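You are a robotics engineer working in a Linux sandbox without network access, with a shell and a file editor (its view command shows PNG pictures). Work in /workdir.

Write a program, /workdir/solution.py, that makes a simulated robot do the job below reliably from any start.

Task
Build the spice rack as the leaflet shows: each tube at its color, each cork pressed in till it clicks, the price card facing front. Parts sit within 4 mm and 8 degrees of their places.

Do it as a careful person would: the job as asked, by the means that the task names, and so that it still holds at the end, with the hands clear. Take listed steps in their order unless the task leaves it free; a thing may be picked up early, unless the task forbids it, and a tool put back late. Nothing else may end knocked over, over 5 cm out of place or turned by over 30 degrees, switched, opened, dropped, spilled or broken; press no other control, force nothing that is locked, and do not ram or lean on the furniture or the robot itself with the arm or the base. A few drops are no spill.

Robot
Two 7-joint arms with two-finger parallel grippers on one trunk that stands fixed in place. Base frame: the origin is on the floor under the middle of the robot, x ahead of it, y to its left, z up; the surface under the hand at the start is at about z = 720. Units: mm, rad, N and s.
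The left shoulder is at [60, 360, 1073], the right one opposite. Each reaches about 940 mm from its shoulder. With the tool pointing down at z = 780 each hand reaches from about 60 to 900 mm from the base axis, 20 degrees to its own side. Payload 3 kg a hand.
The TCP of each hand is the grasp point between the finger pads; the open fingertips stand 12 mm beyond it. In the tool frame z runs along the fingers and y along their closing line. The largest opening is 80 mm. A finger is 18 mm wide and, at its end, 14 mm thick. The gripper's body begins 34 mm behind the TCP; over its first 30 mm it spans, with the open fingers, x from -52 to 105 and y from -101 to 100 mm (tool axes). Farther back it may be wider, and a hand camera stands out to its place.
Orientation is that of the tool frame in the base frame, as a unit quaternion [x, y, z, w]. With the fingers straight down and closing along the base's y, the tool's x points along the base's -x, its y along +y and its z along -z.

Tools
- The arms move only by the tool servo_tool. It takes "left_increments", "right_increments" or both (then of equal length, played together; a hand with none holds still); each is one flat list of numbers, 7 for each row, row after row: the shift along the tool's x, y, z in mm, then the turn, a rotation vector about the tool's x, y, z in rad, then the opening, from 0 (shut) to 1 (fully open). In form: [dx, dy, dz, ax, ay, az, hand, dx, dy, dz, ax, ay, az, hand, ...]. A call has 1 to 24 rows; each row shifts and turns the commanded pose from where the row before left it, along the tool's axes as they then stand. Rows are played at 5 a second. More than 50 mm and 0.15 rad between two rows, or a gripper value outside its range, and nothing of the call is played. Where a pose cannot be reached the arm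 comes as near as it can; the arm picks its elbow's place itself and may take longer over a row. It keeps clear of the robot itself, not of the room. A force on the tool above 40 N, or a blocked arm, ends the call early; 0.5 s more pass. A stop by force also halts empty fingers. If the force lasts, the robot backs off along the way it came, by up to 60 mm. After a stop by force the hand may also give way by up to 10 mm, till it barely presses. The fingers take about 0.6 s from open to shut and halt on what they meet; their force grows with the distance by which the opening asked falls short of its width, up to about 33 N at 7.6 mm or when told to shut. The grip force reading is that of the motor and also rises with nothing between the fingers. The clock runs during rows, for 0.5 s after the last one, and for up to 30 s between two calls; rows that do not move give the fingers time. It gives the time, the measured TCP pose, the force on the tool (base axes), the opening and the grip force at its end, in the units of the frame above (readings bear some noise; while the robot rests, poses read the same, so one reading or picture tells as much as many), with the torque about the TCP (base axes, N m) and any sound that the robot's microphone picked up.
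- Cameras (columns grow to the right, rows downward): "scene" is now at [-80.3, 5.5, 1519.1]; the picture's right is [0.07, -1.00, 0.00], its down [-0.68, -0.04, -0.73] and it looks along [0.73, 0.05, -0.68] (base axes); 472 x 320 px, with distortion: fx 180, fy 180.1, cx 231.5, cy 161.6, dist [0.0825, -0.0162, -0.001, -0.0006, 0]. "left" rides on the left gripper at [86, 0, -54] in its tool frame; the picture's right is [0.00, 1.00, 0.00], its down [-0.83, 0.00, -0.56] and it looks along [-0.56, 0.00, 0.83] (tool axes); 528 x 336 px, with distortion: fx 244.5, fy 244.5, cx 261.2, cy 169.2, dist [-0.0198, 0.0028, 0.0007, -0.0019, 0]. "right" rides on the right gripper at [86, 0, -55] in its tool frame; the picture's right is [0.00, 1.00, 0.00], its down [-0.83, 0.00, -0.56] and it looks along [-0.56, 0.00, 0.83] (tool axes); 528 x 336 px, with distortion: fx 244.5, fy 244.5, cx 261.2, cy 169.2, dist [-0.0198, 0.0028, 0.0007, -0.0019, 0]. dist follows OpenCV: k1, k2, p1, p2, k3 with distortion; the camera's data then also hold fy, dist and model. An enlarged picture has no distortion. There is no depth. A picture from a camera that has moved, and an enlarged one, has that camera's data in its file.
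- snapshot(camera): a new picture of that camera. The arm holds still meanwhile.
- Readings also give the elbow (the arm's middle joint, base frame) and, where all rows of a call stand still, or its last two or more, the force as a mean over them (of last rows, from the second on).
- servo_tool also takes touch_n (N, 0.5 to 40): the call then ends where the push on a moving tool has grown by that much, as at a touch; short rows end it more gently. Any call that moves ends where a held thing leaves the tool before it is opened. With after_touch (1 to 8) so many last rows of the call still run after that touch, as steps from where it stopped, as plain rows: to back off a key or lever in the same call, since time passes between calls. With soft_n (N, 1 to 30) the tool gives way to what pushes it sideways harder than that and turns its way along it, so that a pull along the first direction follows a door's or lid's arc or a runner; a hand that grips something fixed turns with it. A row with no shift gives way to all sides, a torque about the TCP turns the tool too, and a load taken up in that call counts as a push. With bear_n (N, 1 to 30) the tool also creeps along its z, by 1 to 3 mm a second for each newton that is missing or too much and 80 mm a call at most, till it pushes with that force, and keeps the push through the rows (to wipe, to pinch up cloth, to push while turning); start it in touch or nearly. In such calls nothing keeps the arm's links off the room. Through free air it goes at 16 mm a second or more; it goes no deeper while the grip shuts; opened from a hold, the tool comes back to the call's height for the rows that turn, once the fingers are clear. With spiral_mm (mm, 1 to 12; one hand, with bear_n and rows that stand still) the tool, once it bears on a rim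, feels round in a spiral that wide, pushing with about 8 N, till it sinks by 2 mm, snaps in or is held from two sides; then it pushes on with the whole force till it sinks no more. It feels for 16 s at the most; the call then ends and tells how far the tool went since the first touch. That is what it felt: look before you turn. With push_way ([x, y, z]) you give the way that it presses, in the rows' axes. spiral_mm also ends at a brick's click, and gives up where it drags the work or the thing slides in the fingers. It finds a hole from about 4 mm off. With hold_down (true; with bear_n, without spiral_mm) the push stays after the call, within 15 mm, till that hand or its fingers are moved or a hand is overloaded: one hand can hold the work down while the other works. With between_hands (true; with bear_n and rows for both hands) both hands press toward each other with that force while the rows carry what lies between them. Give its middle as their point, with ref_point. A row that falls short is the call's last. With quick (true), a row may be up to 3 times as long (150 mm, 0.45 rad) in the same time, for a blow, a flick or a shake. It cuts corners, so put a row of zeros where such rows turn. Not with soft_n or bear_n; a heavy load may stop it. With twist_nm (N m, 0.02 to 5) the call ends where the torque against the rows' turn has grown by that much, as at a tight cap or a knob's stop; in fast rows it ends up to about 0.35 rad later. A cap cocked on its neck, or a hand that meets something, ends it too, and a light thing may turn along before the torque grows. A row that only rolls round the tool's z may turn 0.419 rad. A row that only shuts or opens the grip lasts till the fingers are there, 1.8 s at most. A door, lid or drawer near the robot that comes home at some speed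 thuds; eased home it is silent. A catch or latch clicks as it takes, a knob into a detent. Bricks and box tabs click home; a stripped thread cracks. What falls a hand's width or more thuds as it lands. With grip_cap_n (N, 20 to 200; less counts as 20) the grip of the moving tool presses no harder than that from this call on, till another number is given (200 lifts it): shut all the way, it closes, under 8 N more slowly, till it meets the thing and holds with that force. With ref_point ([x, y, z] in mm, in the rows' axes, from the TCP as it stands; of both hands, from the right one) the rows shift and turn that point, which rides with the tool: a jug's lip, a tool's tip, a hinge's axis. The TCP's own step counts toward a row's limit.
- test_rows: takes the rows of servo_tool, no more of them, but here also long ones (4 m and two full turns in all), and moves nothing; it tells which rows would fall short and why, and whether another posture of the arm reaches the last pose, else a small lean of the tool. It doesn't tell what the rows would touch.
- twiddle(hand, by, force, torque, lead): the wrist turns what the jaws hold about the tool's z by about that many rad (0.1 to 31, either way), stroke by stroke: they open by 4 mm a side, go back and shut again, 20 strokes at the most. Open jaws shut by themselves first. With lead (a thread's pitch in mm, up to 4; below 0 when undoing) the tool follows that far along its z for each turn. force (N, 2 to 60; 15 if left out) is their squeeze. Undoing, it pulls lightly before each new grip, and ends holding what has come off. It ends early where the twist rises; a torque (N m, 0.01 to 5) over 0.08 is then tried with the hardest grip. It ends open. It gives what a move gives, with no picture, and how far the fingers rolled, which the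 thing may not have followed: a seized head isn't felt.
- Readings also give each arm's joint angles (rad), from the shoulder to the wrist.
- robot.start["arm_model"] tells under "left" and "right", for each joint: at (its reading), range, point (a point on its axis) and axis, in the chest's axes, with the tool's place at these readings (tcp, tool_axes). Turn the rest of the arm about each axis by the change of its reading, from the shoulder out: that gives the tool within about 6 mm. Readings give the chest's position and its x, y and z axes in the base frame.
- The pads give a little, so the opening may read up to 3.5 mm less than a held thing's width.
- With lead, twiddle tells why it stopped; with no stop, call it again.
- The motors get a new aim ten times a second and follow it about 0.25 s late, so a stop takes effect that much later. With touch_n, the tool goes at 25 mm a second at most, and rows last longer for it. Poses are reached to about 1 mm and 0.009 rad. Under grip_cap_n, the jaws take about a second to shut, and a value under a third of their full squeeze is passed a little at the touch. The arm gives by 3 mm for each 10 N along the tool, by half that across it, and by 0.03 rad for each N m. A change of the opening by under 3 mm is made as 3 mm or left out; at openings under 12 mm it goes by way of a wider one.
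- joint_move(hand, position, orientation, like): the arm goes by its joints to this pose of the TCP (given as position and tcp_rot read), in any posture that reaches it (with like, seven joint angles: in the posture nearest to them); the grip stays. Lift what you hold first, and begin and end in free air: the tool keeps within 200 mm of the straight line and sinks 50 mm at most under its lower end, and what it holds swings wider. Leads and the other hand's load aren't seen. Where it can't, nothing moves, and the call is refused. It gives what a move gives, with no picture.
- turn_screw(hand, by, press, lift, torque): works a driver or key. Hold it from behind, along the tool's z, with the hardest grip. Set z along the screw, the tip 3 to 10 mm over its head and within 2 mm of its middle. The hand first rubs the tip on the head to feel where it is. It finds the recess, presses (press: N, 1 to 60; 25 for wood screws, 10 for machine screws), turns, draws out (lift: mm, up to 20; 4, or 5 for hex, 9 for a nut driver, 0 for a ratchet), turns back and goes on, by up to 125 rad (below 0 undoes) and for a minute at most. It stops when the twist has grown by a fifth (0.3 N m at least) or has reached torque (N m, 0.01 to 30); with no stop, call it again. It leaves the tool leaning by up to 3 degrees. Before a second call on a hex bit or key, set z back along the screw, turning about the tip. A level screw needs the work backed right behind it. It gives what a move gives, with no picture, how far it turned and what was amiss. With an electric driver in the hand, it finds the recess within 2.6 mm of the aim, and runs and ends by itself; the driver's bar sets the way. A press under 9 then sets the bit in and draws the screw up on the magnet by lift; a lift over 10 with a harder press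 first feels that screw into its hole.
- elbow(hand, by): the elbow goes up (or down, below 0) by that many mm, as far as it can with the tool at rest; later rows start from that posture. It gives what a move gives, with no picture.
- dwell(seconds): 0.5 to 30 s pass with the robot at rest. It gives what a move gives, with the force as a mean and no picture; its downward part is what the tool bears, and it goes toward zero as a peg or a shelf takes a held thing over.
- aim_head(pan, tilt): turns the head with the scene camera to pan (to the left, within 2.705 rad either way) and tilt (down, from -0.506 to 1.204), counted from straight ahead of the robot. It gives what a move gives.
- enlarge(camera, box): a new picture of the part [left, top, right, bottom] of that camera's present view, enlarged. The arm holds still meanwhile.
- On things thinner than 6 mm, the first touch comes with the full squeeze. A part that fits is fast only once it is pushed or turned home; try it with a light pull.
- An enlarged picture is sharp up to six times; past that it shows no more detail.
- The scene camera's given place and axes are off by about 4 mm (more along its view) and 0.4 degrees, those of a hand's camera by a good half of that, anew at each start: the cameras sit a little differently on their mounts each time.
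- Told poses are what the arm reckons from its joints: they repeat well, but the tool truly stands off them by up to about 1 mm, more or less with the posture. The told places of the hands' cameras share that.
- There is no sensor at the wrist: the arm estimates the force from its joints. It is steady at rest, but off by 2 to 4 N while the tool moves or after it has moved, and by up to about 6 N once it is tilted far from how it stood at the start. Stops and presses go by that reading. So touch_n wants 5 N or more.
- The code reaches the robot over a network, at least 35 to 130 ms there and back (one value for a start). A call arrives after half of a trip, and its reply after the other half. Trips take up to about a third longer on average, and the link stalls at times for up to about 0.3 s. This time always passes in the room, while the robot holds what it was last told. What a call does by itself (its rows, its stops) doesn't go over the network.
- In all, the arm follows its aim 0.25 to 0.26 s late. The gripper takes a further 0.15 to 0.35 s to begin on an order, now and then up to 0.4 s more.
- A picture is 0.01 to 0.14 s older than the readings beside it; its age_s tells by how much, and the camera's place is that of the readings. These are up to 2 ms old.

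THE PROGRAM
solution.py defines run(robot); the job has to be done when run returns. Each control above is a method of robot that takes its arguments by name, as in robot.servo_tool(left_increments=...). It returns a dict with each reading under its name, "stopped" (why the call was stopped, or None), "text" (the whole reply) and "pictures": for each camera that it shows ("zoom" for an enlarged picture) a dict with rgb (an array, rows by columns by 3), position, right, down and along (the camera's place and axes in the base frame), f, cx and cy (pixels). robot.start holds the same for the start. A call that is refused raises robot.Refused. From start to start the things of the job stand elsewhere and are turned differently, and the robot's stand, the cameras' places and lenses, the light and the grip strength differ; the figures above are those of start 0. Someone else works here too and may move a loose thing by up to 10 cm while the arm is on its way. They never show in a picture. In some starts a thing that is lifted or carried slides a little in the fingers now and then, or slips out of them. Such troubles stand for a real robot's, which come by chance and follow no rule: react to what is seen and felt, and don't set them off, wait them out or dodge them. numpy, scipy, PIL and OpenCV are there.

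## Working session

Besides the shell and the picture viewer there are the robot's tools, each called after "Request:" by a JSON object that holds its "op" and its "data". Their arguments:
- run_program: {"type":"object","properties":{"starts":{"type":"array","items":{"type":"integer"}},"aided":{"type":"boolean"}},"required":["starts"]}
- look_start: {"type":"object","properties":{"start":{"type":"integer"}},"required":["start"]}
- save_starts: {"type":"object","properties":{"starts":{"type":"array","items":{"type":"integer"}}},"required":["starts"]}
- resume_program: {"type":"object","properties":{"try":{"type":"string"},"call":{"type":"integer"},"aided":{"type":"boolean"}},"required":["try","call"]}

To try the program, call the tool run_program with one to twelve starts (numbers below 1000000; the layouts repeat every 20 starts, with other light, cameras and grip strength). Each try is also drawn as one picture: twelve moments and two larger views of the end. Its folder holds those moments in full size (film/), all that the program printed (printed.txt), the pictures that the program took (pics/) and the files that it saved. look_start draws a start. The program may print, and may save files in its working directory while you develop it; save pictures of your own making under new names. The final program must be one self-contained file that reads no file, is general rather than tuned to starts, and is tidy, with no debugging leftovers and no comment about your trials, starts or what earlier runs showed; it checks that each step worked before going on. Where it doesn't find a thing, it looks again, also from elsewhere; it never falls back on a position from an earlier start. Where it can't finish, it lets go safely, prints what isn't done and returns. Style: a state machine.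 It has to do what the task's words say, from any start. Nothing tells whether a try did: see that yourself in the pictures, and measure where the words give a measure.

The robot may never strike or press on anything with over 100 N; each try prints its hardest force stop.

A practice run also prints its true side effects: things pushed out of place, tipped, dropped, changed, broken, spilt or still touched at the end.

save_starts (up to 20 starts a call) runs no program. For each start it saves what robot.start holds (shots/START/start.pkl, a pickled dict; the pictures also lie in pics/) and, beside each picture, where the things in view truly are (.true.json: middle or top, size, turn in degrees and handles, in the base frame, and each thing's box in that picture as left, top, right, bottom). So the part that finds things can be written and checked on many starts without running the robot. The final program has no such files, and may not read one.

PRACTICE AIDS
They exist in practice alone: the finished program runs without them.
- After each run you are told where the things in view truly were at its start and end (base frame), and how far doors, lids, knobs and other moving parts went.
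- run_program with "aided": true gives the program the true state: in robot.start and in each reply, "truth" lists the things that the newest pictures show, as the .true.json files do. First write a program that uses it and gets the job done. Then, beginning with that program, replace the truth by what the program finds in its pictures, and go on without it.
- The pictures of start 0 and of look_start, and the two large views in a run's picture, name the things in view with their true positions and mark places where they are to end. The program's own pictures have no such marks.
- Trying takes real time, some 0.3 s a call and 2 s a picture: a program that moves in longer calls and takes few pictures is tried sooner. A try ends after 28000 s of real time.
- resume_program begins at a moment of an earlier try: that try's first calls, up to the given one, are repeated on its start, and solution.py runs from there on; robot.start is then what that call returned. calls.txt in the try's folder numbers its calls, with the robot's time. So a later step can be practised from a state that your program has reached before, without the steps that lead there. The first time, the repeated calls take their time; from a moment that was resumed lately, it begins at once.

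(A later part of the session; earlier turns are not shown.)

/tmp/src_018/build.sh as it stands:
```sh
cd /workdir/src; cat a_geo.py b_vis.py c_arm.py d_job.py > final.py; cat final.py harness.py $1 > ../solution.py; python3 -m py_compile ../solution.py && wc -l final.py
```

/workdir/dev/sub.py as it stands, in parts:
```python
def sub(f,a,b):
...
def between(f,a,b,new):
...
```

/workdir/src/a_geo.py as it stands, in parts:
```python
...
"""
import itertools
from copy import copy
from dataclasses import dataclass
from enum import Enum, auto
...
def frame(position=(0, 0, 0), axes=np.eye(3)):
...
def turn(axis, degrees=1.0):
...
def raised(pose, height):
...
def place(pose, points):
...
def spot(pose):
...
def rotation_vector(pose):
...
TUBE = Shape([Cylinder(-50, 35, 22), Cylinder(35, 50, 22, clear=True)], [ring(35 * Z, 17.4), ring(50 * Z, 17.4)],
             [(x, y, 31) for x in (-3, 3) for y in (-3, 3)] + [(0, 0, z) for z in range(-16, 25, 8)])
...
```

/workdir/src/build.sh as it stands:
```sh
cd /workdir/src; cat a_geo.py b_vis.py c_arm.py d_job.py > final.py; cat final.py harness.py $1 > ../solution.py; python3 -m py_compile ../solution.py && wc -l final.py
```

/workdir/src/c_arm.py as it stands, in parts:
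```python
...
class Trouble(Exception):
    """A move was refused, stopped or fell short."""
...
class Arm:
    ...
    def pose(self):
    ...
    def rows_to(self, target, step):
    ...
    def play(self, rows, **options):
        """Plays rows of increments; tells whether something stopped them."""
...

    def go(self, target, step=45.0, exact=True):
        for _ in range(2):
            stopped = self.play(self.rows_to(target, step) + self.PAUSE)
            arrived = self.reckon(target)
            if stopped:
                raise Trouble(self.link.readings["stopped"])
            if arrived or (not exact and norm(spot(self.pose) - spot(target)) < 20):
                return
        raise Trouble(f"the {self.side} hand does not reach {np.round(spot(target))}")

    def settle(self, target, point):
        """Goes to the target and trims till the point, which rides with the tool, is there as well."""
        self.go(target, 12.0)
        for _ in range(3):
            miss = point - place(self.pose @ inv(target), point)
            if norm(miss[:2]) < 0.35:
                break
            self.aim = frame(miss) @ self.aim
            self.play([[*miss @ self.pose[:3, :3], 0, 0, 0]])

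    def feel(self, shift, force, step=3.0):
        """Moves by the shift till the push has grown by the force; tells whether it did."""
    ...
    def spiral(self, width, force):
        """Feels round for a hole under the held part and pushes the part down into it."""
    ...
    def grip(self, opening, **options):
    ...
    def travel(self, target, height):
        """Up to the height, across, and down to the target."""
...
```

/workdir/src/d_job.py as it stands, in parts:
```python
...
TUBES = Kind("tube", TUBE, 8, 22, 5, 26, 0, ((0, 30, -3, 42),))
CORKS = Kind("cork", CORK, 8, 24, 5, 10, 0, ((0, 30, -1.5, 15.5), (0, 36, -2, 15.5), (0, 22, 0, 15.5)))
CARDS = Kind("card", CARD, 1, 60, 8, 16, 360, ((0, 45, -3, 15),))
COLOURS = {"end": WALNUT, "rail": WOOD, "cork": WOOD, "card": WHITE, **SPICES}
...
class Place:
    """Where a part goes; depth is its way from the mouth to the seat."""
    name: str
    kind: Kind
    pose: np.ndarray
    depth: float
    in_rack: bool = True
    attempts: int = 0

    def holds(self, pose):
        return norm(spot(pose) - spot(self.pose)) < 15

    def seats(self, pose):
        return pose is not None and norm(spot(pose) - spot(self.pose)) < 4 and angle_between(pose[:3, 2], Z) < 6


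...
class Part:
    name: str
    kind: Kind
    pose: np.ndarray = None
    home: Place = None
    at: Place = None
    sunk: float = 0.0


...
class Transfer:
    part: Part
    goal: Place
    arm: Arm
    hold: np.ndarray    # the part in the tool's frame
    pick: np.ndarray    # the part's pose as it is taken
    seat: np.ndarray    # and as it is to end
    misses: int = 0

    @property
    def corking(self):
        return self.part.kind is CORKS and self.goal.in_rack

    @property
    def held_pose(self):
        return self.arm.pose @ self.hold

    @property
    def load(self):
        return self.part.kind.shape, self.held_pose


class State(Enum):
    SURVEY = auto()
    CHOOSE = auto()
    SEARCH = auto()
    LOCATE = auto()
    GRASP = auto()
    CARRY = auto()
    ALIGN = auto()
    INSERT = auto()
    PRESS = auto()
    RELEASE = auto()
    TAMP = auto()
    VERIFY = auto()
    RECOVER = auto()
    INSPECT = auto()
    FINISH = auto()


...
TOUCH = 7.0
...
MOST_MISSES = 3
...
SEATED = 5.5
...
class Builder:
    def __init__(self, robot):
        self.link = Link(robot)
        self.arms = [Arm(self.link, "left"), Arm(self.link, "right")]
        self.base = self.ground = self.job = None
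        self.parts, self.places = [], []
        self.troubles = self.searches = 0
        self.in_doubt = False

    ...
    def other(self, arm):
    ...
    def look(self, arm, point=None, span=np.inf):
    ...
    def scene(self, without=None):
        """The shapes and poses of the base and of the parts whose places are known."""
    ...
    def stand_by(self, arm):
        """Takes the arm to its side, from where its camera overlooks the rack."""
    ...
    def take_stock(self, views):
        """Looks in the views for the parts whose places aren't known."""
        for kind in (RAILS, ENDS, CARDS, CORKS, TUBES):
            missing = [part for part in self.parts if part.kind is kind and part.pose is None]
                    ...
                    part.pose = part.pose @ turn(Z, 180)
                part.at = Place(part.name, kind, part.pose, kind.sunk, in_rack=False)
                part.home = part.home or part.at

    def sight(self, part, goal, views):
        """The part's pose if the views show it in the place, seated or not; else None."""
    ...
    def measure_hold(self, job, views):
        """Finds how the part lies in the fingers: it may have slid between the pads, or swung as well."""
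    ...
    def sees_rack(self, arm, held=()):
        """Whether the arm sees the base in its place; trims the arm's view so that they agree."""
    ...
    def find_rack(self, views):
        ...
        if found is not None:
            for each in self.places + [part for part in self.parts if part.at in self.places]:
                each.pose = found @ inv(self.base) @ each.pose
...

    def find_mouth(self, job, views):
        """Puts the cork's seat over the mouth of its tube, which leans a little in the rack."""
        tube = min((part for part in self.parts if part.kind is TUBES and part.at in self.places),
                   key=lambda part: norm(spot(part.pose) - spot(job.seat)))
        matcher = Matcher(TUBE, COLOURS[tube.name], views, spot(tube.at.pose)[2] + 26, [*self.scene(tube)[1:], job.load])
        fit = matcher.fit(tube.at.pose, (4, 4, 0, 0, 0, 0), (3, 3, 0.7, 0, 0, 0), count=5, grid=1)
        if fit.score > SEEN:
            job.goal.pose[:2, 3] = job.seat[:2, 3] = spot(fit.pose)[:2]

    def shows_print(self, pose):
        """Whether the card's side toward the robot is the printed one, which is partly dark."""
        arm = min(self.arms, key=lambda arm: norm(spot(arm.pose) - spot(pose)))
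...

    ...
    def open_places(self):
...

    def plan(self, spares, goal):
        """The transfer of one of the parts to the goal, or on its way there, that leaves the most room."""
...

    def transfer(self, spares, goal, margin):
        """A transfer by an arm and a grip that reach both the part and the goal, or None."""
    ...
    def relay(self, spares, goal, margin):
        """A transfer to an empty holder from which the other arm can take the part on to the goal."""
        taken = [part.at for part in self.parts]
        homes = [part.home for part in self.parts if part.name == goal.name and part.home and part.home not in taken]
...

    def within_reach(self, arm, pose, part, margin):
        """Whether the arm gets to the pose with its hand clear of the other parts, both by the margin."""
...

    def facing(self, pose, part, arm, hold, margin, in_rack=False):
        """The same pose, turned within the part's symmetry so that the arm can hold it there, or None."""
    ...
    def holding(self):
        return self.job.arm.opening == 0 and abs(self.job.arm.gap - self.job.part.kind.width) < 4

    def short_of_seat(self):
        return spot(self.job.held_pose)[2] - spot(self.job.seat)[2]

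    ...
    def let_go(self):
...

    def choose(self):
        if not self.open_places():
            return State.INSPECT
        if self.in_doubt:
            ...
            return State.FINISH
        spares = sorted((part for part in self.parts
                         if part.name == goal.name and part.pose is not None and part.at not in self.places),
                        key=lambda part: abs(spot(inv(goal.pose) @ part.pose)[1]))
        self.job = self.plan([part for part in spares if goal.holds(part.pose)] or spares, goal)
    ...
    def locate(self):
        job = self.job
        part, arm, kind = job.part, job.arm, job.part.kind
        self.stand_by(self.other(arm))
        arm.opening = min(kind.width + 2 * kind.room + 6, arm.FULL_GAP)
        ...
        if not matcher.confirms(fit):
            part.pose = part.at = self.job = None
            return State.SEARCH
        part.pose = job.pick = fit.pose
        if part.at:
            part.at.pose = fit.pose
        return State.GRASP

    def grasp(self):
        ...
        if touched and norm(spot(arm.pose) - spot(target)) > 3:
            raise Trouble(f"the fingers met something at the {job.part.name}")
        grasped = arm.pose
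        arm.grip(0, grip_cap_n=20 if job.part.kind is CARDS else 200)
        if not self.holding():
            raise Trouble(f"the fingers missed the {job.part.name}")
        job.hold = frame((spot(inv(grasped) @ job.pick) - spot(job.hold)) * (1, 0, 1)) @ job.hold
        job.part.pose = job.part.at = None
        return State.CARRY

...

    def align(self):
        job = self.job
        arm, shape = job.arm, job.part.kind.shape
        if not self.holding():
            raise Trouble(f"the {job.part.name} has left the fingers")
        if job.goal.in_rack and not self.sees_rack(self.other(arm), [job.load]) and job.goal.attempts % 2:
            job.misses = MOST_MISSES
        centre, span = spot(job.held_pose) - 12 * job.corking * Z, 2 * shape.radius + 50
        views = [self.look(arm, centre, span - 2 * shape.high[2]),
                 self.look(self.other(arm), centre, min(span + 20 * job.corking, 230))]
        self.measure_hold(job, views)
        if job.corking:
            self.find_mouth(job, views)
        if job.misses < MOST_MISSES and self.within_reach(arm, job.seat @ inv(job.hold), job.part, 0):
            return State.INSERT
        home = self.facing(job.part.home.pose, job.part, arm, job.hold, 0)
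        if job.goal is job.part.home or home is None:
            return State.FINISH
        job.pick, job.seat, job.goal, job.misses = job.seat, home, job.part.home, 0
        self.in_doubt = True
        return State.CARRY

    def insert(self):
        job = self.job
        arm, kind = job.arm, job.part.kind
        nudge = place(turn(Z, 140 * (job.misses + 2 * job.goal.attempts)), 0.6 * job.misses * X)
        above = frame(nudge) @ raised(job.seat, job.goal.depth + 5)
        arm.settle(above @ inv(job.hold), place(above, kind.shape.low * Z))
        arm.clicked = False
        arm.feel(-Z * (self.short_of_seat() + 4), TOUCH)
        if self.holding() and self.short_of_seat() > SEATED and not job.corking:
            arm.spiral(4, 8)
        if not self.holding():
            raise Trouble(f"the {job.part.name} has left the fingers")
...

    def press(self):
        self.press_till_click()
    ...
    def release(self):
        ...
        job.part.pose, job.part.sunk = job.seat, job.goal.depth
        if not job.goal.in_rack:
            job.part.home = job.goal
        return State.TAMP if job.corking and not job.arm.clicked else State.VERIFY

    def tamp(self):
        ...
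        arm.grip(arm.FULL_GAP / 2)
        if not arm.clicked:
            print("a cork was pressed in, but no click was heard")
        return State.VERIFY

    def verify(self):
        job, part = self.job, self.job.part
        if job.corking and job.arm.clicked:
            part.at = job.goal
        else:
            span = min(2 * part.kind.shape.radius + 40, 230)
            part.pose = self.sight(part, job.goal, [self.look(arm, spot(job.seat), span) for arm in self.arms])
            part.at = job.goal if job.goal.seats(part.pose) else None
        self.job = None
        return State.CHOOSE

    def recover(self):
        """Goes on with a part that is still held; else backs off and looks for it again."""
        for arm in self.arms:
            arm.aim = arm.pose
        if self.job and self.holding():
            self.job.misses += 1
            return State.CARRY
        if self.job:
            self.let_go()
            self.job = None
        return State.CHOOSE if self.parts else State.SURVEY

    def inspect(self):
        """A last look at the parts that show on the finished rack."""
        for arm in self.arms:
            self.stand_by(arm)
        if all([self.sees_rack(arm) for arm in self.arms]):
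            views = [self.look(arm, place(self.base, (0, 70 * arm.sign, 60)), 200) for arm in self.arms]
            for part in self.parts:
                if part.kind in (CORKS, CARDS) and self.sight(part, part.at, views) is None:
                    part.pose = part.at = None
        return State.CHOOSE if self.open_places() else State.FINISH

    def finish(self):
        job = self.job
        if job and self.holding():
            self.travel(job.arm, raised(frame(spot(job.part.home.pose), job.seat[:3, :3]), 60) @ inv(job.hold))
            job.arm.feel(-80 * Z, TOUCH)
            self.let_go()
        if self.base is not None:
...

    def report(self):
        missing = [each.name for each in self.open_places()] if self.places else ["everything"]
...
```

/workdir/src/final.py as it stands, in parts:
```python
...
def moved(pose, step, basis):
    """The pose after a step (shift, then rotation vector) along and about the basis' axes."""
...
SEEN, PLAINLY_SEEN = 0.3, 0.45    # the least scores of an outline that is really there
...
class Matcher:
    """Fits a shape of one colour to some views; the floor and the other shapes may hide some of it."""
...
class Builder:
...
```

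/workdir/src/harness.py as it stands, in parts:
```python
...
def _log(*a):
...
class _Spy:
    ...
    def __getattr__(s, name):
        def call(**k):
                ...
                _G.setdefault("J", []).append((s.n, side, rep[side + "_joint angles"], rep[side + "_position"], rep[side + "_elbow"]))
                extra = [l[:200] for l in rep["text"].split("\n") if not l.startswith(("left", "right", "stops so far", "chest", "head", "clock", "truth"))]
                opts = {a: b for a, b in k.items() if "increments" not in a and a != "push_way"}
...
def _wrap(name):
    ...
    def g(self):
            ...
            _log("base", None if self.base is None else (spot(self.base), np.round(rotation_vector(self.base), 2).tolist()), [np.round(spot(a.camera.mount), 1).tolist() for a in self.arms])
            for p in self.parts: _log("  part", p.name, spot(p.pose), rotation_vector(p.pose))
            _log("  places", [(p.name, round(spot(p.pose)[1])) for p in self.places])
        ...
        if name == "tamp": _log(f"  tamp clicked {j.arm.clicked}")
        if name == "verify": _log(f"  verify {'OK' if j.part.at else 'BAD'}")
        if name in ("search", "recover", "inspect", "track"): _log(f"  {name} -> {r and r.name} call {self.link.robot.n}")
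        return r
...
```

```bash
cd /workdir; cat dev/sub.py; cp -r src src_029; cat > /tmp/e1.py <<'EOF'
exec(open('/workdir/dev/sub.py').read())
EOF
cat dev/sm.py; cat dev/t6.py | head -50
```

```text
def sub(f,a,b):
    f='/workdir/src/'+f; s=open(f).read(); assert s.count(a)==1,(a,s.count(a)); open(f,'w').write(s.replace(a,b))
def between(f,a,b,new):
    f='/workdir/src/'+f; s=open(f).read(); i=s.index(a); j=s.index(b,i+1); open(f,'w').write(s[:i]+new+s[j:])
# one line per transfer
import sys,re,glob
for run in sys.argv[1:]:
  for d in sorted(glob.glob(f'/workdir/runs/{run}*')):
    out=[]; cur=None
    for l in open(d+'/log.txt'):
        if l.startswith('=='):
            m=re.match(r'== (\w+) (\w)\w+ -> \[\s*([\d.-]+)\s+([\d.-]+).*call (\d+)',l); out.append(f"\n{m[1]}{m[2]} y{float(m[4]):.0f} #{m[5]}:")
        elif l.startswith('  hold'):
            m=re.match(r'  hold \[\s*([\d.-]+)\s+([\d.-]+)\s+([\d.-]+)\s*\] pitch ([\d.]+) -> (\w+)',l); out.append(f"h({float(m[1]):.0f},{float(m[3]):.0f},{float(m[4]):.0f})"+('' if m[5]=='INSERT' else m[5]))
        elif 'spiral' in l: m=re.search(r'touch: (\[[^\]]*\])',l); out.append('spiral'+(m[1].replace(' ','') if m else '?'))
        elif l.startswith('  insert'): m=re.match(r'  insert -> (\w+) short ([\d.-]+)',l); out.append(f"{'MISS' if m[1] in('ALIGN','CARRY') else 'in'}{m[2]}")
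        elif l.startswith('  press'): out.append('click' if 'clicked True' in l else 'NOCLICK')
        elif l.startswith('  verify BAD'): out.append('BAD')
        elif 'TROUBLE' in l or 'Error' in l or l.startswith(('  search','end')): out.append(l.strip()[:110])
        elif 'INJECT' in l or 'UNWIND' in l or l.startswith('ticket'): out.append(l.strip()[:40])
        elif l.startswith('  RACK'): out.append('RACK'+l.split()[2])
        elif l.startswith('  tamp'): out.append('TAMP'+l.split()[2])
        elif 'thud' in l: out.append('THUD')
    text=' '.join(out)
    if '-a' not in sys.argv: text='\n'.join(x for x in text.split('\n') if re.search('INJECT|UNWIND|ticket|TAMP|RACK|MISS|spiral|NOCL|BAD|TROUB|Error|search|end \d|THUD|CARRY|FINISH',x))
    print(d.split('/')[-1]); print(text)
exec(open('dev/ld.py').read())
class R: pass
r=R(); r.start=pickle.load(open('shots/0/start.pkl','rb')); b=Builder(r)
b.base=frame((812,70,738)); b.places=b.list_places(list(SPICES)); b.parts=[Part(e.name,e.kind) for e in b.places]
T=dict(yellow=(857,393),red=(767,341),green=(857,289),cream=(767,445),brown=(767,289),pink=(857,341),black=(767,393),purple=(857,445))
P=[(672,305,767),(672,375,767),(677,70,745)]+[(*T[n],779) for n in SPICES]+[(x,y,744) for x in (747,812) for y in (-155,-207,-259,-311)]+[(667,-175,754)]
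for p,q in zip(b.parts,P):
    p.pose=frame(q); p.at=p.home=Place(p.name,p.kind,p.pose,p.kind.sunk,False)
def margin(shape,pose,part):
    for m in range(0,16):
        if any(shape.meets(s,inv(pose)@o,m) for s,o in b.scene(part)): return m-1
    return 15
if __name__=='__main__':
  while True:
    t=time.time(); s=b.choose(); t=time.time()-t
    if s is not State.LOCATE: print(s); break
    j=b.job; k=j.part.kind; F=Shape(fingers(k.width+2*k.room))
    a,c=j.pick@inv(j.hold),j.seat@inv(j.hold)
    print(f"{j.part.name:7s}{j.arm.side:6s}{spot(j.pick)} -> {spot(j.seat)} pitch {angle_between(-Z,a[:3,2]):.0f} reach {j.arm.spare_reach(a):.0f} {j.arm.spare_reach(c):.0f} body {margin(HAND_BODY,a,j.part)} {margin(HAND_BODY,c,j.part)} fingers {margin(F,a,j.part)} {margin(F,c,j.part)} {t:.1f}s")
    j.part.pose,j.part.at=j.seat,j.goal
    if not j.goal.in_rack: j.part.home=j.goal
```

```bash
cd /workdir; cat > /tmp/e1.py <<'EOF'
exec(open('/workdir/dev/sub.py').read())
F='d_job.py'
sub(F,'''    """Where a part goes; depth is its way from the mouth to the seat."""''','''    """Where a part goes, in the rack or in a holder; depth is its way from the mouth to the seat."""''')
sub(F,'''    attempts: int = 0

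    def holds(self, pose):
        return norm(''','''    attempts: int = 0
    rechecked: bool = False

    def holds(self, pose):
        return pose is not None and norm(''')
sub(F,'''    pose: np.ndarray = None
    home: Place = None
    at: Place = None
    sunk: float = 0.0
''','''    pose: np.ndarray = None    # None while it is in a hand or lost
    sunk: float = 0.0
    at: Place = None           # its place in the rack, once it is seated there
''')
sub(F,'''    misses: int = 0
''','''    grasped: np.ndarray = None    # the tool's pose as it took the part
    misses: int = 0
''')
sub(F,'''    RECOVER = auto()
''','''    PUT_BACK = auto()
    RECOVER = auto()
''')
sub(F,"self.parts, self.places = [], []","self.parts, self.places, self.holders = [], [], []")
sub(F,'''                part.at = Place(part.name, kind, part.pose, kind.sunk, in_rack=False)
                part.home = part.home or part.at
''','''                if not any(holder.holds(part.pose) for holder in self.holders):
                    self.holders.append(Place(kind.name, kind, part.pose, kind.sunk, in_rack=False))
''')
sub(F,"[part for part in self.parts if part.at in self.places]:","[part for part in self.parts if part.at]:")
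between(F,"    def find_mouth","    def shows_print",'''    def find_mouth(self, job, views):
        """Whether the views show the cork's tube, which leans a little; puts the seat over its mouth."""
        tube = min((part for part in self.parts if part.kind is TUBES and part.at),
                   key=lambda part: norm(spot(part.pose) - spot(job.seat)))
        matcher = Matcher(TUBE, COLOURS[tube.name], views, spot(tube.at.pose)[2] + 26, [*self.scene(tube)[1:], job.load])
        fit = matcher.fit(tube.at.pose, (4, 4, 0, 0, 0, 0), (3, 3, 0.7, 0, 0, 0), count=5, grid=1)
        if fit.score > SEEN:
            job.goal.pose[:2, 3] = job.seat[:2, 3] = spot(fit.pose)[:2]
        return fit.score > SEEN

''')
sub(F,'''    def plan(self, spares, goal):''','''    def free_holders(self, kind, pose):
        """The empty places in the holders for this kind of part, the nearest to the pose first."""
        free = [holder for holder in self.holders
                if holder.kind is kind and not any(holder.holds(part.pose) for part in self.parts)]
        return sorted(free, key=lambda holder: norm(spot(holder.pose) - spot(pose)))

    def plan(self, spares, goal):''')
between(F,'''        taken = [part.at for part''','''    def within_reach''','''        onward = (holder for holder in self.free_holders(goal.kind, goal.pose)
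                  if self.transfer([Part(goal.name, goal.kind, holder.pose)], goal, margin))
        return next(filter(None, (self.transfer(spares, holder, margin) for holder in onward)), None)

''')
sub(F,'''    def short_of_seat(self):''','''    def check_hold(self):
        if not self.holding():
            raise Trouble(f"the {self.job.part.kind.name} is not in the fingers")

    def first_doubt(self, goal):
        """Asks for a fresh look at everything, once for each place; tells whether this was that once."""
        first, goal.rechecked = not goal.rechecked, True
        self.in_doubt |= first
        return first

    def lose(self, part):
        part.pose = part.at = None
        self.in_doubt = True

    def short_of_seat(self):''')
sub(F,'''        spares = sorted((part for part in self.parts
                         if part.name == goal.name and part.pose is not None and part.at not in self.places),
''','''        spares = sorted((part for part in self.parts if part.name == goal.name and part.pose is not None and not part.at),
''')
sub(F,'''            part.pose = part.at = self.job = None
            return State.SEARCH
        part.pose = job.pick = fit.pose
        if part.at:
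            part.at.pose = fit.pose
''','''            self.lose(part)
            return State.CHOOSE
        part.pose = job.pick = fit.pose
        for holder in self.holders:
            if holder.seats(fit.pose):
                holder.pose = fit.pose
''')
sub(F,'''        grasped = arm.pose
        arm.grip(0, grip_cap_n=20 if job.part.kind is CARDS else 200)
        if not self.holding():
            raise Trouble(f"the fingers missed the {job.part.name}")
        job.hold = frame((spot(inv(grasped) @ job.pick) - spot(job.hold)) * (1, 0, 1)) @ job.hold
        job.part.pose = job.part.at = None
''','''        job.grasped = arm.pose
        arm.grip(0, grip_cap_n=20 if job.part.kind is CARDS else 200)
        self.check_hold()
        job.hold = frame((spot(inv(job.grasped) @ job.pick) - spot(job.hold)) * (1, 0, 1)) @ job.hold
        job.part.pose, arm.clicked = None, False
''')
sub(F,"the fingers met something at the {job.part.name}","the fingers met something at the {job.part.kind.name}")
between(F,"    def align(self):","    def press(self):",'''    def align(self):
        job = self.job
        arm, shape = job.arm, job.part.kind.shape
        self.check_hold()
        as_expected = not job.goal.in_rack or self.sees_rack(self.other(arm), [job.load])
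        centre, span = spot(job.held_pose) - 12 * job.corking * Z, 2 * shape.radius + 50
        views = [self.look(arm, centre, span - 2 * shape.high[2]),
                 self.look(self.other(arm), centre, min(span + 20 * job.corking, 230))]
        self.measure_hold(job, views)
        if job.corking:
            as_expected &= self.find_mouth(job, views)
        if not as_expected and self.first_doubt(job.goal):
            return State.PUT_BACK
        feasible = job.misses < MOST_MISSES and self.within_reach(arm, job.seat @ inv(job.hold), job.part, 0)
        return State.INSERT if feasible or not job.goal.in_rack else State.PUT_BACK

    def insert(self):
        job = self.job
        arm, kind, goal = job.arm, job.part.kind, job.goal
        nudge = place(turn(Z, 140 * (job.misses + 2 * goal.attempts)), 0.6 * job.misses * X)
        above = frame(nudge) @ raised(job.seat, goal.depth + 5)
        arm.settle(above @ inv(job.hold), place(above, kind.shape.low * Z))
        arm.feel(-Z * (self.short_of_seat() + (4 if goal.in_rack else -1)), TOUCH)
        if self.holding() and self.short_of_seat() > SEATED and not job.corking:
            arm.spiral(4, 8)
        self.check_hold()
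        if self.short_of_seat() < SEATED or job.misses >= MOST_MISSES:
            return State.PRESS if job.corking else State.RELEASE
        job.misses += 1
        arm.go(raised(arm.aim, goal.depth + 5 - self.short_of_seat()), 8)
        return State.CARRY

''')
sub(F,'''        if not job.goal.in_rack:
            job.part.home = job.goal
''','')
sub(F,'''        if not arm.clicked:
            print("a cork was pressed in, but no click was heard")
        return State.VERIFY
''','''        if not arm.clicked:
            print("a cork was pressed, but no click was heard")
        return State.VERIFY
''')
between(F,"    def verify(self):","    def report(self):",'''    def verify(self):
        job, part, goal = self.job, self.job.part, self.job.goal
        if job.corking and job.arm.clicked:
            part.at = goal
            return State.CHOOSE
        span = min(2 * part.kind.shape.radius + 40, 230)
        part.pose = self.sight(part, goal, [self.look(arm, spot(job.seat), span) for arm in self.arms])
        if part.pose is None or (job.corking and self.first_doubt(goal)):
            self.lose(part)
        elif goal.in_rack and goal.seats(part.pose):
            part.at = goal
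        return State.CHOOSE

    def put_back(self):
        """Sends the held part to a holder, so that both hands are free for a fresh look."""
        job, self.in_doubt = self.job, True
        for holder in self.free_holders(job.part.kind, job.grasped):
            seat = self.facing(holder.pose, job.part, job.arm, job.hold, 0)
            if seat is not None:
                job.pick, job.seat, job.goal, job.misses = job.seat, seat, holder, 0
                return State.CARRY
        return State.FINISH

    def recover(self):
        """Goes on with a part that is still held; else backs off and looks for it again."""
        for arm in self.arms:
            arm.aim = arm.pose
        job = self.job
        if self.holding():
            job.misses += 1
            return State.RELEASE if job.corking and job.arm.clicked else State.CARRY
        if job:
            self.let_go()
            self.lose(job.part)
            self.job = None
        return State.CHOOSE if self.parts else State.SURVEY

    def inspect(self):
        """A last look at the parts that show on the finished rack."""
        for arm in self.arms:
            self.stand_by(arm)
        if all([self.sees_rack(arm) for arm in self.arms]):
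            views = [self.look(arm, place(self.base, (0, 70 * arm.sign, 60)), 200) for arm in self.arms]
            for part in self.parts:
                if part.kind in (CORKS, CARDS) and self.sight(part, part.at, views) is None:
                    self.lose(part)
        return State.CHOOSE if self.open_places() else State.FINISH

    def finish(self):
        """Sets down what is still held, if it can where it was taken from, and takes the hands clear."""
        if self.holding():
            arm = self.job.arm
            with suppress(Trouble):
                arm.travel(raised(self.job.grasped, self.job.part.sunk + 25), self.board + 230)
            arm.feel(-Z * (spot(arm.aim)[2] - self.board), TOUCH)
            self.let_go()
        if self.base is not None:
            for arm in self.arms:
                self.stand_by(arm)
        return None

''')
sub(F,'''        return self.job.arm.opening == 0 and abs(self.job.arm.gap - self.job.part.kind.width) < 4
''','''        job = self.job
        return job is not None and job.arm.opening == 0 and abs(job.arm.gap - job.part.kind.width) < 4
''')
sub(F,'''    def choose(self):
        if not self.open_places():''','''    def choose(self):
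        self.job = None
        if not self.open_places():''')
sub(F,'''            self.lose(job.part)
            self.job = None
''','''            self.lose(job.part)
''')
sub('a_geo.py','import itertools\n','import itertools\nfrom contextlib import suppress\n')
sub('c_arm.py','''    def go(self, target, step=45.0, exact=True):
        for _ in range(2):
            stopped = self.play(self.rows_to(target, step) + self.PAUSE)''','''    def go(self, target, step=45.0, exact=True, **options):
        for _ in range(2):
            stopped = self.play(self.rows_to(target, step) + self.PAUSE, **options)''')
sub('c_arm.py',"self.go(target, 12.0)","self.go(target, 5.0, touch_n=12)")
sub('harness.py','''        if name == "verify": _log(f"  verify {'OK' if j.part.at else 'BAD'}")''','''        if name == "verify": _log(f"  verify {'OK' if j.part.at or (not j.goal.in_rack and j.goal.seats(j.part.pose)) else 'BAD'}")''')
sub('harness.py','''("search", "recover", "inspect", "track")''','''("search", "recover", "inspect", "put_back")''')
sub('harness.py','''            for p in self.parts: _log("  part", p.name, spot(p.pose), rotation_vector(p.pose))''','''            for p in self.parts: _log("  part", p.name, *(["MISSING"] if p.pose is None else [spot(p.pose), rotation_vector(p.pose)]))''')
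sub('harness.py','''        extra = [l[:200]''','''        extra = [l[:200]''') if 0 else None
EOF
python3 /tmp/e1.py && sh src/build.sh && sed -i 's/p.pose=frame(q); p.at=p.home=Place(p.name,p.kind,p.pose,p.kind.sunk,False)/p.pose=frame(q); p.sunk=p.kind.sunk; b.holders.append(Place(p.name,p.kind,p.pose,p.kind.sunk,False))/; s/j.part.pose,j.part.at=j.seat,j.goal/j.part.pose,j.part.at=j.seat,j.goal if j.goal.in_rack else None/; /j.part.home=j.goal/d' dev/t6.py && python3 dev/t6.py; grep -n "home\|\.at\b" src/d_job.py
```

```text
1317 final.py
end    left  [672. 305. 767.] -> [824. -82. 772.] pitch 40 reach 273 12 body 15 15 fingers 15 15 0.0s
end    left  [672. 375. 767.] -> [824. 222. 772.] pitch 12 reach 224 63 body 14 7 fingers 15 15 0.0s
rail   left  [677.  70. 745.] -> [824.  70. 801.] pitch 25 reach 138 11 body 15 15 fingers 15 15 0.0s
yellow left  [857. 393. 779.] -> [824. 189. 785.] pitch 30 reach 93 87 body 7 15 fingers -1 6 0.0s
red    left  [767. 341. 779.] -> [824. 155. 785.] pitch 30 reach 182 82 body 15 9 fingers 0 0 0.0s
green  left  [857. 289. 779.] -> [824. 121. 785.] pitch 30 reach 91 75 body 7 9 fingers -1 0 0.0s
cream  left  [767. 445. 779.] -> [824.  87. 785.] pitch 30 reach 177 66 body 15 9 fingers -1 0 0.0s
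brown  left  [767. 289. 779.] -> [824.  53. 785.] pitch 30 reach 179 56 body 13 9 fingers 15 0 0.0s
pink   left  [857. 341. 779.] -> [824.  19. 785.] pitch 30 reach 94 44 body 15 9 fingers 15 0 0.0s
black  left  [767. 393. 779.] -> [824. -15. 785.] pitch 30 reach 181 32 body 15 9 fingers 15 0 0.0s
purple left  [857. 445. 779.] -> [824. -49. 785.] pitch 30 reach 89 18 body 15 9 fingers 15 0 0.0s
cork   left  [ 747. -155.  744.] -> [824. 189. 837.] pitch 36 reach 26 98 body 6 15 fingers 4 5 0.1s
cork   right [ 812. -155.  744.] -> [ 747. -155.  744.] pitch 30 reach 95 150 body 6 6 fingers 5 7 0.2s
cork   left  [ 747. -155.  744.] -> [824. 155. 837.] pitch 36 reach 26 93 body 6 15 fingers 4 3 0.1s
cork   right [ 747. -207.  744.] -> [ 747. -155.  744.] pitch 30 reach 166 150 body 8 6 fingers 5 15 0.2s
cork   left  [ 747. -155.  744.] -> [824. 121. 837.] pitch 36 reach 26 86 body 6 12 fingers 15 3 0.1s
cork   right [ 812. -207.  744.] -> [824.  87. 837.] pitch 36 reach 113 13 body 8 15 fingers 5 2 0.0s
cork   right [ 747. -259.  744.] -> [824.  53. 837.] pitch 30 reach 176 18 body 12 15 fingers 6 2 0.0s
cork   right [ 812. -259.  744.] -> [824.  19. 837.] pitch 30 reach 115 32 body 14 15 fingers 5 2 0.0s
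cork   right [ 747. -311.  744.] -> [824. -15. 837.] pitch 30 reach 181 45 body 15 15 fingers 15 2 0.0s
cork   right [ 812. -311.  744.] -> [824. -49. 837.] pitch 30 reach 120 57 body 15 15 fingers 15 2 0.0s
card   right [ 667. -175.  754.] -> [782.  70. 760.] pitch 45 reach 243 47 body 15 7 fingers 15 12 0.0s
State.INSPECT
265:            for each in self.places + [part for part in self.parts if part.at]:
271:        tube = min((part for part in self.parts if part.kind is TUBES and part.at),
273:        matcher = Matcher(TUBE, COLOURS[tube.name], views, spot(tube.at.pose)[2] + 26, [*self.scene(tube)[1:], job.load])
274:        fit = matcher.fit(tube.at.pose, (4, 4, 0, 0, 0, 0), (3, 3, 0.7, 0, 0, 0), count=5, grid=1)
315:        return [each for each in self.places if all(part.at is not each for part in self.parts)]
394:        part.pose = part.at = None
447:        spares = sorted((part for part in self.parts if part.name == goal.name and part.pose is not None and not part.at),
465:                part.at = goal
568:            part.at = goal
575:            part.at = goal
608:                if part.kind in (CORKS, CARDS) and self.sight(part, part.at, views) is None:
```

```bash
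cd /workdir; cat > src/x_scen.py <<'EOF'
import os as _os
def _ticket():
    for i in range(100):
        try: _os.mkdir(f"/tmp/ticket{i}"); return i
        except FileExistsError: pass
_N = _ticket(); _log("ticket", _N)
_choose = Builder.choose
def _choose2(self):
    left = len(self.open_places())
    if (_N, left) in ((0, 5), (1, 8)) and not _G.get("done"):
        _G["done"] = 1; step = (-8, -14, 0, 0, 0, 0) if _N == 0 else (-6, 9, 0, 0, 0, 0)
        new = moved(self.base, step, frame(spot(self.base))); _log("  INJECT rack offset")
        for each in self.places + [p for p in self.parts if p.at]: each.pose = new @ inv(self.base) @ each.pose
        self.base = new
    return _choose(self)
Builder.choose = _choose2
_press = Builder.press
def _press2(self):
    left = len(self.open_places())
    if _N == 2 and left in (8, 4) and not _G.get(left):
        _G[left] = 1; _log("  INJECT lost at mouth"); self.job.arm.grip(34); raise Trouble("lost")
    if _N == 3 and left in (6, 3) and not _G.get(left):
        _G[left] = 1; _log("  INJECT deaf"); _press(self); self.job.arm.clicked = False; return State.RELEASE
    return _press(self)
Builder.press = _press2
_insert = Builder.insert
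def _insert2(self):
    left = len(self.open_places()); job = self.job
    if _N == 4 and ((left == 8 and not job.goal.in_rack) or left == 13) and not _G.get(left):
        _G[left] = 1; _log("  INJECT lost above goal"); job.arm.grip(34); raise Trouble("lost")
    if _N == 5 and left in (20, 18, 15, 1) and not _G.get(left):
        _G[left] = 1; _log("  INJECT put back"); return State.PUT_BACK
    return _insert(self)
Builder.insert = _insert2
EOF
rm -rf /tmp/ticket*; sh src/build.sh x_scen.py
```

```text
1317 final.py
```

Request:
{"op": "run_program", "data": {"starts": [27,28,29,30,31,32], "aided": true}}

```text
start 27: the program ran to its end; ended at 1092 s after 599 calls; force stops 0; side effects: none; picture: runs/030_start27/film.png
truly, at the start (base frame, mm): dark rack end middle [672.0, 305.0, 767.0], turned -90.0 degrees; dark rack end middle [672.0, 375.0, 767.0], turned -90.0 degrees; holed rack rail middle [677.0, 70.0, 745.0], turned -90.0 degrees; yellow turmeric tube middle [857.0, 393.0, 779.0], turned -90.0 degrees; red paprika tube middle [767.0, 341.0, 779.0], turned -90.0 degrees; green matcha tube middle [857.0, 289.0, 779.0], turned -90.0 degrees; cream garlic tube middle [767.0, 445.0, 779.0], turned -90.0 degrees; brown cacao tube middle [767.0, 289.0, 779.0], turned -90.0 degrees; pink rock salt tube middle [857.0, 341.0, 779.0], turned -90.0 degrees; black nigella tube middle [767.0, 393.0, 779.0], turned -90.0 degrees; purple beet tube middle [857.0, 445.0, 779.0], turned -90.0 degrees; spice price card middle [667.0, -175.0, 754.0], turned -90.0 degrees; cork stopper middle [747.0, -155.0, 744.0], turned 90.0 degrees; cork stopper middle [747.0, -207.0, 744.0], turned 90.0 degrees; cork stopper middle [747.0, -259.0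, 744.0], turned 90.0 degrees; cork stopper middle [747.0, -311.0, 744.0], turned 90.0 degrees
truly, at the end (base frame, mm): dark rack end middle [825.0, -81.0, 772.0], turned -89.0 degrees; dark rack end middle [825.0, 223.0, 772.0], turned -90.0 degrees; holed rack rail middle [825.0, 71.0, 801.0], turned -90.0 degrees; yellow turmeric tube middle [825.0, 191.0, 785.0], turned -144.0 degrees; red paprika tube middle [825.0, 157.0, 785.0], turned -133.0 degrees; green matcha tube middle [824.0, 123.0, 785.0], turned -134.0 degrees; cream garlic tube middle [825.0, 88.0, 785.0], turned -158.0 degrees; brown cacao tube middle [824.0, 54.0, 785.0], turned -131.0 degrees; pink rock salt tube middle [824.0, 19.0, 785.0], turned -144.0 degrees; black nigella tube middle [824.0, -15.0, 785.0], turned -147.0 degrees; purple beet tube middle [824.0, -48.0, 785.0], turned -154.0 degrees; spice price card middle [784.0, 72.0, 760.0], turned -90.0 degrees; cork stopper middle [825.0, 191.0, 837.0], turned 67.0 degrees; cork stopper middle [824.0, 123.0, 837.0], turned 55.0 degrees; cork stopper middle [825.0, 54.0, 837.0], turned 135.0 degrees; cork stopper middle [824.0, -15.0, 837.0], turned 138.0 degrees
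carry: stopped in row 7 (left hand): the held thing left the tool; the commanded pose is now the measured one
the rack is built

start 28: the program ran to its end; ended at 1131 s after 577 calls; force stops 0; side effects: none; picture: runs/030_start28/film.png
truly, at the start (base frame, mm): dark rack end middle [672.0, 305.0, 767.0], turned -90.0 degrees; dark rack end middle [672.0, 375.0, 767.0], turned -90.0 degrees; holed rack rail middle [677.0, 70.0, 745.0], turned -90.0 degrees; yellow turmeric tube middle [857.0, 393.0, 779.0], turned -90.0 degrees; red paprika tube middle [767.0, 341.0, 779.0], turned -90.0 degrees; green matcha tube middle [857.0, 289.0, 779.0], turned -90.0 degrees; cream garlic tube middle [767.0, 445.0, 779.0], turned -90.0 degrees; brown cacao tube middle [767.0, 289.0, 779.0], turned -90.0 degrees; pink rock salt tube middle [857.0, 341.0, 779.0], turned -90.0 degrees; black nigella tube middle [767.0, 393.0, 779.0], turned -90.0 degrees; purple beet tube middle [857.0, 445.0, 779.0], turned -90.0 degrees; spice price card middle [667.0, -175.0, 754.0], turned -90.0 degrees; cork stopper middle [747.0, -155.0, 744.0], turned 90.0 degrees; cork stopper middle [747.0, -207.0, 744.0], turned 90.0 degrees; cork stopper middle [747.0, -259.0, 744.0], turned 90.0 degrees; cork stopper middle [747.0, -311.0, 744.0], turned 90.0 degrees
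truly, at the end (base frame, mm): dark rack end middle [825.0, -80.0, 772.0], turned -90.0 degrees; dark rack end middle [825.0, 224.0, 772.0], turned -90.0 degrees; holed rack rail middle [825.0, 72.0, 801.0], turned -90.0 degrees; yellow turmeric tube middle [824.0, 191.0, 785.0], turned -146.0 degrees; red paprika tube middle [824.0, 157.0, 785.0], turned -142.0 degrees; green matcha tube middle [824.0, 123.0, 785.0], turned -136.0 degrees; cream garlic tube middle [825.0, 89.0, 785.0], turned -151.0 degrees; brown cacao tube middle [825.0, 54.0, 785.0], turned -137.0 degrees; pink rock salt tube middle [824.0, 21.0, 785.0], turned -137.0 degrees; black nigella tube middle [825.0, -13.0, 785.0], turned -148.0 degrees; purple beet tube middle [826.0, -47.0, 785.0], turned -154.0 degrees; spice price card middle [667.0, -175.0, 754.0], turned -90.0 degrees; cork stopper middle [824.0, 191.0, 837.0], turned 64.0 degrees; cork stopper middle [746.0, -155.0, 744.0], turned 109.0 degrees; cork stopper middle [747.0, -259.0, 744.0], turned 90.0 degrees; cork stopper middle [747.0, -311.0, 744.0], turned 90.0 degrees
carry: stopped in row 4 (left hand): the held thing left the tool; the commanded pose is now the measured one
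insert: lost
insert: lost
carry: stopped in row 7 (right hand): the held thing left the tool; the commanded pose is now the measured one
grasp: the fingers met something at the cork
grasp: the fingers met something at the cork
grasp: the fingers met something at the cork
grasp: the fingers met something at the cork
not done: cork, cork, cork, cork, cork, cork, card

start 29: the program ran to its end; ended at 1172 s after 698 calls; force stops 0; side effects: none; picture: runs/030_start29/film.png
truly, at the start (base frame, mm): dark rack end middle [672.0, 305.0, 767.0], turned -90.0 degrees; dark rack end middle [672.0, 375.0, 767.0], turned -90.0 degrees; holed rack rail middle [677.0, 70.0, 745.0], turned -90.0 degrees; yellow turmeric tube middle [857.0, 393.0, 779.0], turned -90.0 degrees; red paprika tube middle [767.0, 341.0, 779.0], turned -90.0 degrees; green matcha tube middle [857.0, 289.0, 779.0], turned -90.0 degrees; cream garlic tube middle [767.0, 445.0, 779.0], turned -90.0 degrees; brown cacao tube middle [767.0, 289.0, 779.0], turned -90.0 degrees; pink rock salt tube middle [857.0, 341.0, 779.0], turned -90.0 degrees; black nigella tube middle [767.0, 393.0, 779.0], turned -90.0 degrees; purple beet tube middle [857.0, 445.0, 779.0], turned -90.0 degrees; spice price card middle [667.0, -175.0, 754.0], turned -90.0 degrees; cork stopper middle [747.0, -155.0, 744.0], turned 90.0 degrees; cork stopper middle [747.0, -207.0, 744.0], turned 90.0 degrees; cork stopper middle [747.0, -259.0, 744.0], turned 90.0 degrees; cork stopper middle [747.0, -311.0, 744.0], turned 90.0 degrees
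truly, at the end (base frame, mm): dark rack end middle [824.0, -81.0, 772.0], turned -90.0 degrees; dark rack end middle [824.0, 223.0, 772.0], turned -90.0 degrees; holed rack rail middle [824.0, 70.0, 801.0], turned -90.0 degrees; yellow turmeric tube middle [824.0, 190.0, 785.0], turned -147.0 degrees; red paprika tube middle [823.0, 156.0, 785.0], turned -143.0 degrees; green matcha tube middle [823.0, 122.0, 785.0], turned -121.0 degrees; cream garlic tube middle [824.0, 88.0, 785.0], turned -152.0 degrees; brown cacao tube middle [824.0, 53.0, 785.0], turned -140.0 degrees; pink rock salt tube middle [823.0, 19.0, 785.0], turned -145.0 degrees; black nigella tube middle [824.0, -15.0, 785.0], turned -150.0 degrees; purple beet tube middle [824.0, -49.0, 785.0], turned -152.0 degrees; spice price card middle [783.0, 71.0, 760.0], turned -90.0 degrees; cork stopper middle [824.0, 190.0, 837.0], turned 66.0 degrees; cork stopper middle [823.0, 122.0, 837.0], turned 78.0 degrees; cork stopper middle [824.0, 53.0, 837.0], turned 135.0 degrees; cork stopper middle [824.0, -15.0, 837.0], turned 138.0 degrees
the rack is built

start 30: the program ran to its end; ended at 1071 s after 606 calls; force stops 0; side effects: none; picture: runs/030_start30/film.png
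truly, at the start (base frame, mm): dark rack end middle [672.0, 305.0, 767.0], turned -90.0 degrees; dark rack end middle [672.0, 375.0, 767.0], turned -90.0 degrees; holed rack rail middle [677.0, 70.0, 745.0], turned -90.0 degrees; yellow turmeric tube middle [857.0, 393.0, 779.0], turned -90.0 degrees; red paprika tube middle [767.0, 341.0, 779.0], turned -90.0 degrees; green matcha tube middle [857.0, 289.0, 779.0], turned -90.0 degrees; cream garlic tube middle [767.0, 445.0, 779.0], turned -90.0 degrees; brown cacao tube middle [767.0, 289.0, 779.0], turned -90.0 degrees; pink rock salt tube middle [857.0, 341.0, 779.0], turned -90.0 degrees; black nigella tube middle [767.0, 393.0, 779.0], turned -90.0 degrees; purple beet tube middle [857.0, 445.0, 779.0], turned -90.0 degrees; spice price card middle [667.0, -175.0, 754.0], turned -90.0 degrees; cork stopper middle [747.0, -155.0, 744.0], turned 90.0 degrees; cork stopper middle [747.0, -207.0, 744.0], turned 90.0 degrees; cork stopper middle [747.0, -259.0, 744.0], turned 90.0 degrees; cork stopper middle [747.0, -311.0, 744.0], turned 90.0 degrees
truly, at the end (base frame, mm): dark rack end middle [824.0, -80.0, 772.0], turned -90.0 degrees; dark rack end middle [825.0, 224.0, 772.0], turned -90.0 degrees; holed rack rail middle [824.0, 72.0, 801.0], turned -91.0 degrees; yellow turmeric tube middle [825.0, 191.0, 785.0], turned -147.0 degrees; red paprika tube middle [824.0, 158.0, 785.0], turned -144.0 degrees; green matcha tube middle [825.0, 123.0, 785.0], turned -140.0 degrees; cream garlic tube middle [824.0, 89.0, 785.0], turned -152.0 degrees; brown cacao tube middle [824.0, 56.0, 785.0], turned -139.0 degrees; pink rock salt tube middle [824.0, 21.0, 785.0], turned -143.0 degrees; black nigella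 tube middle [824.0, -13.0, 785.0], turned -146.0 degrees; purple beet tube middle [824.0, -47.0, 785.0], turned -151.0 degrees; spice price card middle [782.0, 73.0, 760.0], turned -90.0 degrees; cork stopper middle [825.0, 191.0, 837.0], turned 64.0 degrees; cork stopper middle [825.0, 123.0, 837.0], turned 83.0 degrees; cork stopper middle [824.0, 21.0, 837.0], turned 136.0 degrees; cork stopper middle [824.0, -47.0, 837.0], turned 141.0 degrees
a cork was pressed, but no click was heard
a cork was pressed, but no click was heard
a cork was pressed, but no click was heard
a cork was pressed, but no click was heard
the rack is built

start 31: the program ran to its end; ended at 1148 s after 630 calls; force stops 0; side effects: none; picture: runs/030_start31/film.png
truly, at the start (base frame, mm): dark rack end middle [672.0, 305.0, 767.0], turned -90.0 degrees; dark rack end middle [672.0, 375.0, 767.0], turned -90.0 degrees; holed rack rail middle [677.0, 70.0, 745.0], turned -90.0 degrees; yellow turmeric tube middle [857.0, 393.0, 779.0], turned -90.0 degrees; red paprika tube middle [767.0, 341.0, 779.0], turned -90.0 degrees; green matcha tube middle [857.0, 289.0, 779.0], turned -90.0 degrees; cream garlic tube middle [767.0, 445.0, 779.0], turned -90.0 degrees; brown cacao tube middle [767.0, 289.0, 779.0], turned -90.0 degrees; pink rock salt tube middle [857.0, 341.0, 779.0], turned -90.0 degrees; black nigella tube middle [767.0, 393.0, 779.0], turned -90.0 degrees; purple beet tube middle [857.0, 445.0, 779.0], turned -90.0 degrees; spice price card middle [667.0, -175.0, 754.0], turned -90.0 degrees; cork stopper middle [747.0, -155.0, 744.0], turned 90.0 degrees; cork stopper middle [747.0, -207.0, 744.0], turned 90.0 degrees; cork stopper middle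 [747.0, -259.0, 744.0], turned 90.0 degrees; cork stopper middle [747.0, -311.0, 744.0], turned 90.0 degrees
truly, at the end (base frame, mm): dark rack end middle [824.0, -81.0, 772.0], turned -90.0 degrees; dark rack end middle [824.0, 223.0, 772.0], turned -90.0 degrees; holed rack rail middle [824.0, 71.0, 801.0], turned -90.0 degrees; yellow turmeric tube middle [823.0, 189.0, 785.0], turned -146.0 degrees; red paprika tube middle [823.0, 156.0, 785.0], turned -144.0 degrees; green matcha tube middle [823.0, 122.0, 785.0], turned -139.0 degrees; cream garlic tube middle [825.0, 88.0, 785.0], turned -156.0 degrees; brown cacao tube middle [825.0, 53.0, 785.0], turned -134.0 degrees; pink rock salt tube middle [823.0, 20.0, 785.0], turned -140.0 degrees; black nigella tube middle [823.0, -15.0, 785.0], turned -149.0 degrees; purple beet tube middle [823.0, -49.0, 785.0], turned -156.0 degrees; spice price card middle [781.0, 70.0, 760.0], turned -90.0 degrees; cork stopper middle [823.0, 189.0, 837.0], turned 66.0 degrees; cork stopper middle [825.0, 88.0, 837.0], turned 142.0 degrees; cork stopper middle [823.0, 20.0, 837.0], turned 137.0 degrees; cork stopper middle [823.0, -15.0, 837.0], turned 139.0 degrees
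insert: stopped in row 7 (right hand): the held thing left the tool; the commanded pose is now the measured one
press: lost
carry: stopped in row 4 (right hand): the held thing left the tool; the commanded pose is now the measured one
press: lost
the rack is built

start 32: the program ran to its end; ended at 989 s after 581 calls; force stops 0; side effects: none; picture: runs/030_start32/film.png
truly, at the start (base frame, mm): dark rack end middle [672.0, 305.0, 767.0], turned -90.0 degrees; dark rack end middle [672.0, 375.0, 767.0], turned -90.0 degrees; holed rack rail middle [677.0, 70.0, 745.0], turned -90.0 degrees; yellow turmeric tube middle [857.0, 393.0, 779.0], turned -90.0 degrees; red paprika tube middle [767.0, 341.0, 779.0], turned -90.0 degrees; green matcha tube middle [857.0, 289.0, 779.0], turned -90.0 degrees; cream garlic tube middle [767.0, 445.0, 779.0], turned -90.0 degrees; brown cacao tube middle [767.0, 289.0, 779.0], turned -90.0 degrees; pink rock salt tube middle [857.0, 341.0, 779.0], turned -90.0 degrees; black nigella tube middle [767.0, 393.0, 779.0], turned -90.0 degrees; purple beet tube middle [857.0, 445.0, 779.0], turned -90.0 degrees; spice price card middle [667.0, -175.0, 754.0], turned -90.0 degrees; cork stopper middle [747.0, -155.0, 744.0], turned 90.0 degrees; cork stopper middle [747.0, -207.0, 744.0], turned 90.0 degrees; cork stopper middle [747.0, -259.0, 744.0], turned 90.0 degrees; cork stopper middle [747.0, -311.0, 744.0], turned 90.0 degrees
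truly, at the end (base frame, mm): dark rack end middle [825.0, -81.0, 772.0], turned -90.0 degrees; dark rack end middle [824.0, 223.0, 772.0], turned -90.0 degrees; holed rack rail middle [825.0, 71.0, 801.0], turned -90.0 degrees; yellow turmeric tube middle [823.0, 190.0, 785.0], turned -146.0 degrees; red paprika tube middle [824.0, 156.0, 785.0], turned -143.0 degrees; green matcha tube middle [824.0, 122.0, 785.0], turned -134.0 degrees; cream garlic tube middle [824.0, 88.0, 785.0], turned -147.0 degrees; brown cacao tube middle [824.0, 53.0, 785.0], turned -140.0 degrees; pink rock salt tube middle [823.0, 20.0, 785.0], turned -144.0 degrees; black nigella tube middle [824.0, -15.0, 785.0], turned -148.0 degrees; purple beet tube middle [824.0, -49.0, 785.0], turned -152.0 degrees; spice price card middle [782.0, 71.0, 760.0], turned -90.0 degrees; cork stopper middle [823.0, 190.0, 837.0], turned 65.0 degrees; cork stopper middle [824.0, 88.0, 837.0], turned 127.0 degrees; cork stopper middle [824.0, 20.0, 837.0], turned 136.0 degrees; cork stopper middle [824.0, -15.0, 837.0], turned 140.0 degrees
the rack is built
```

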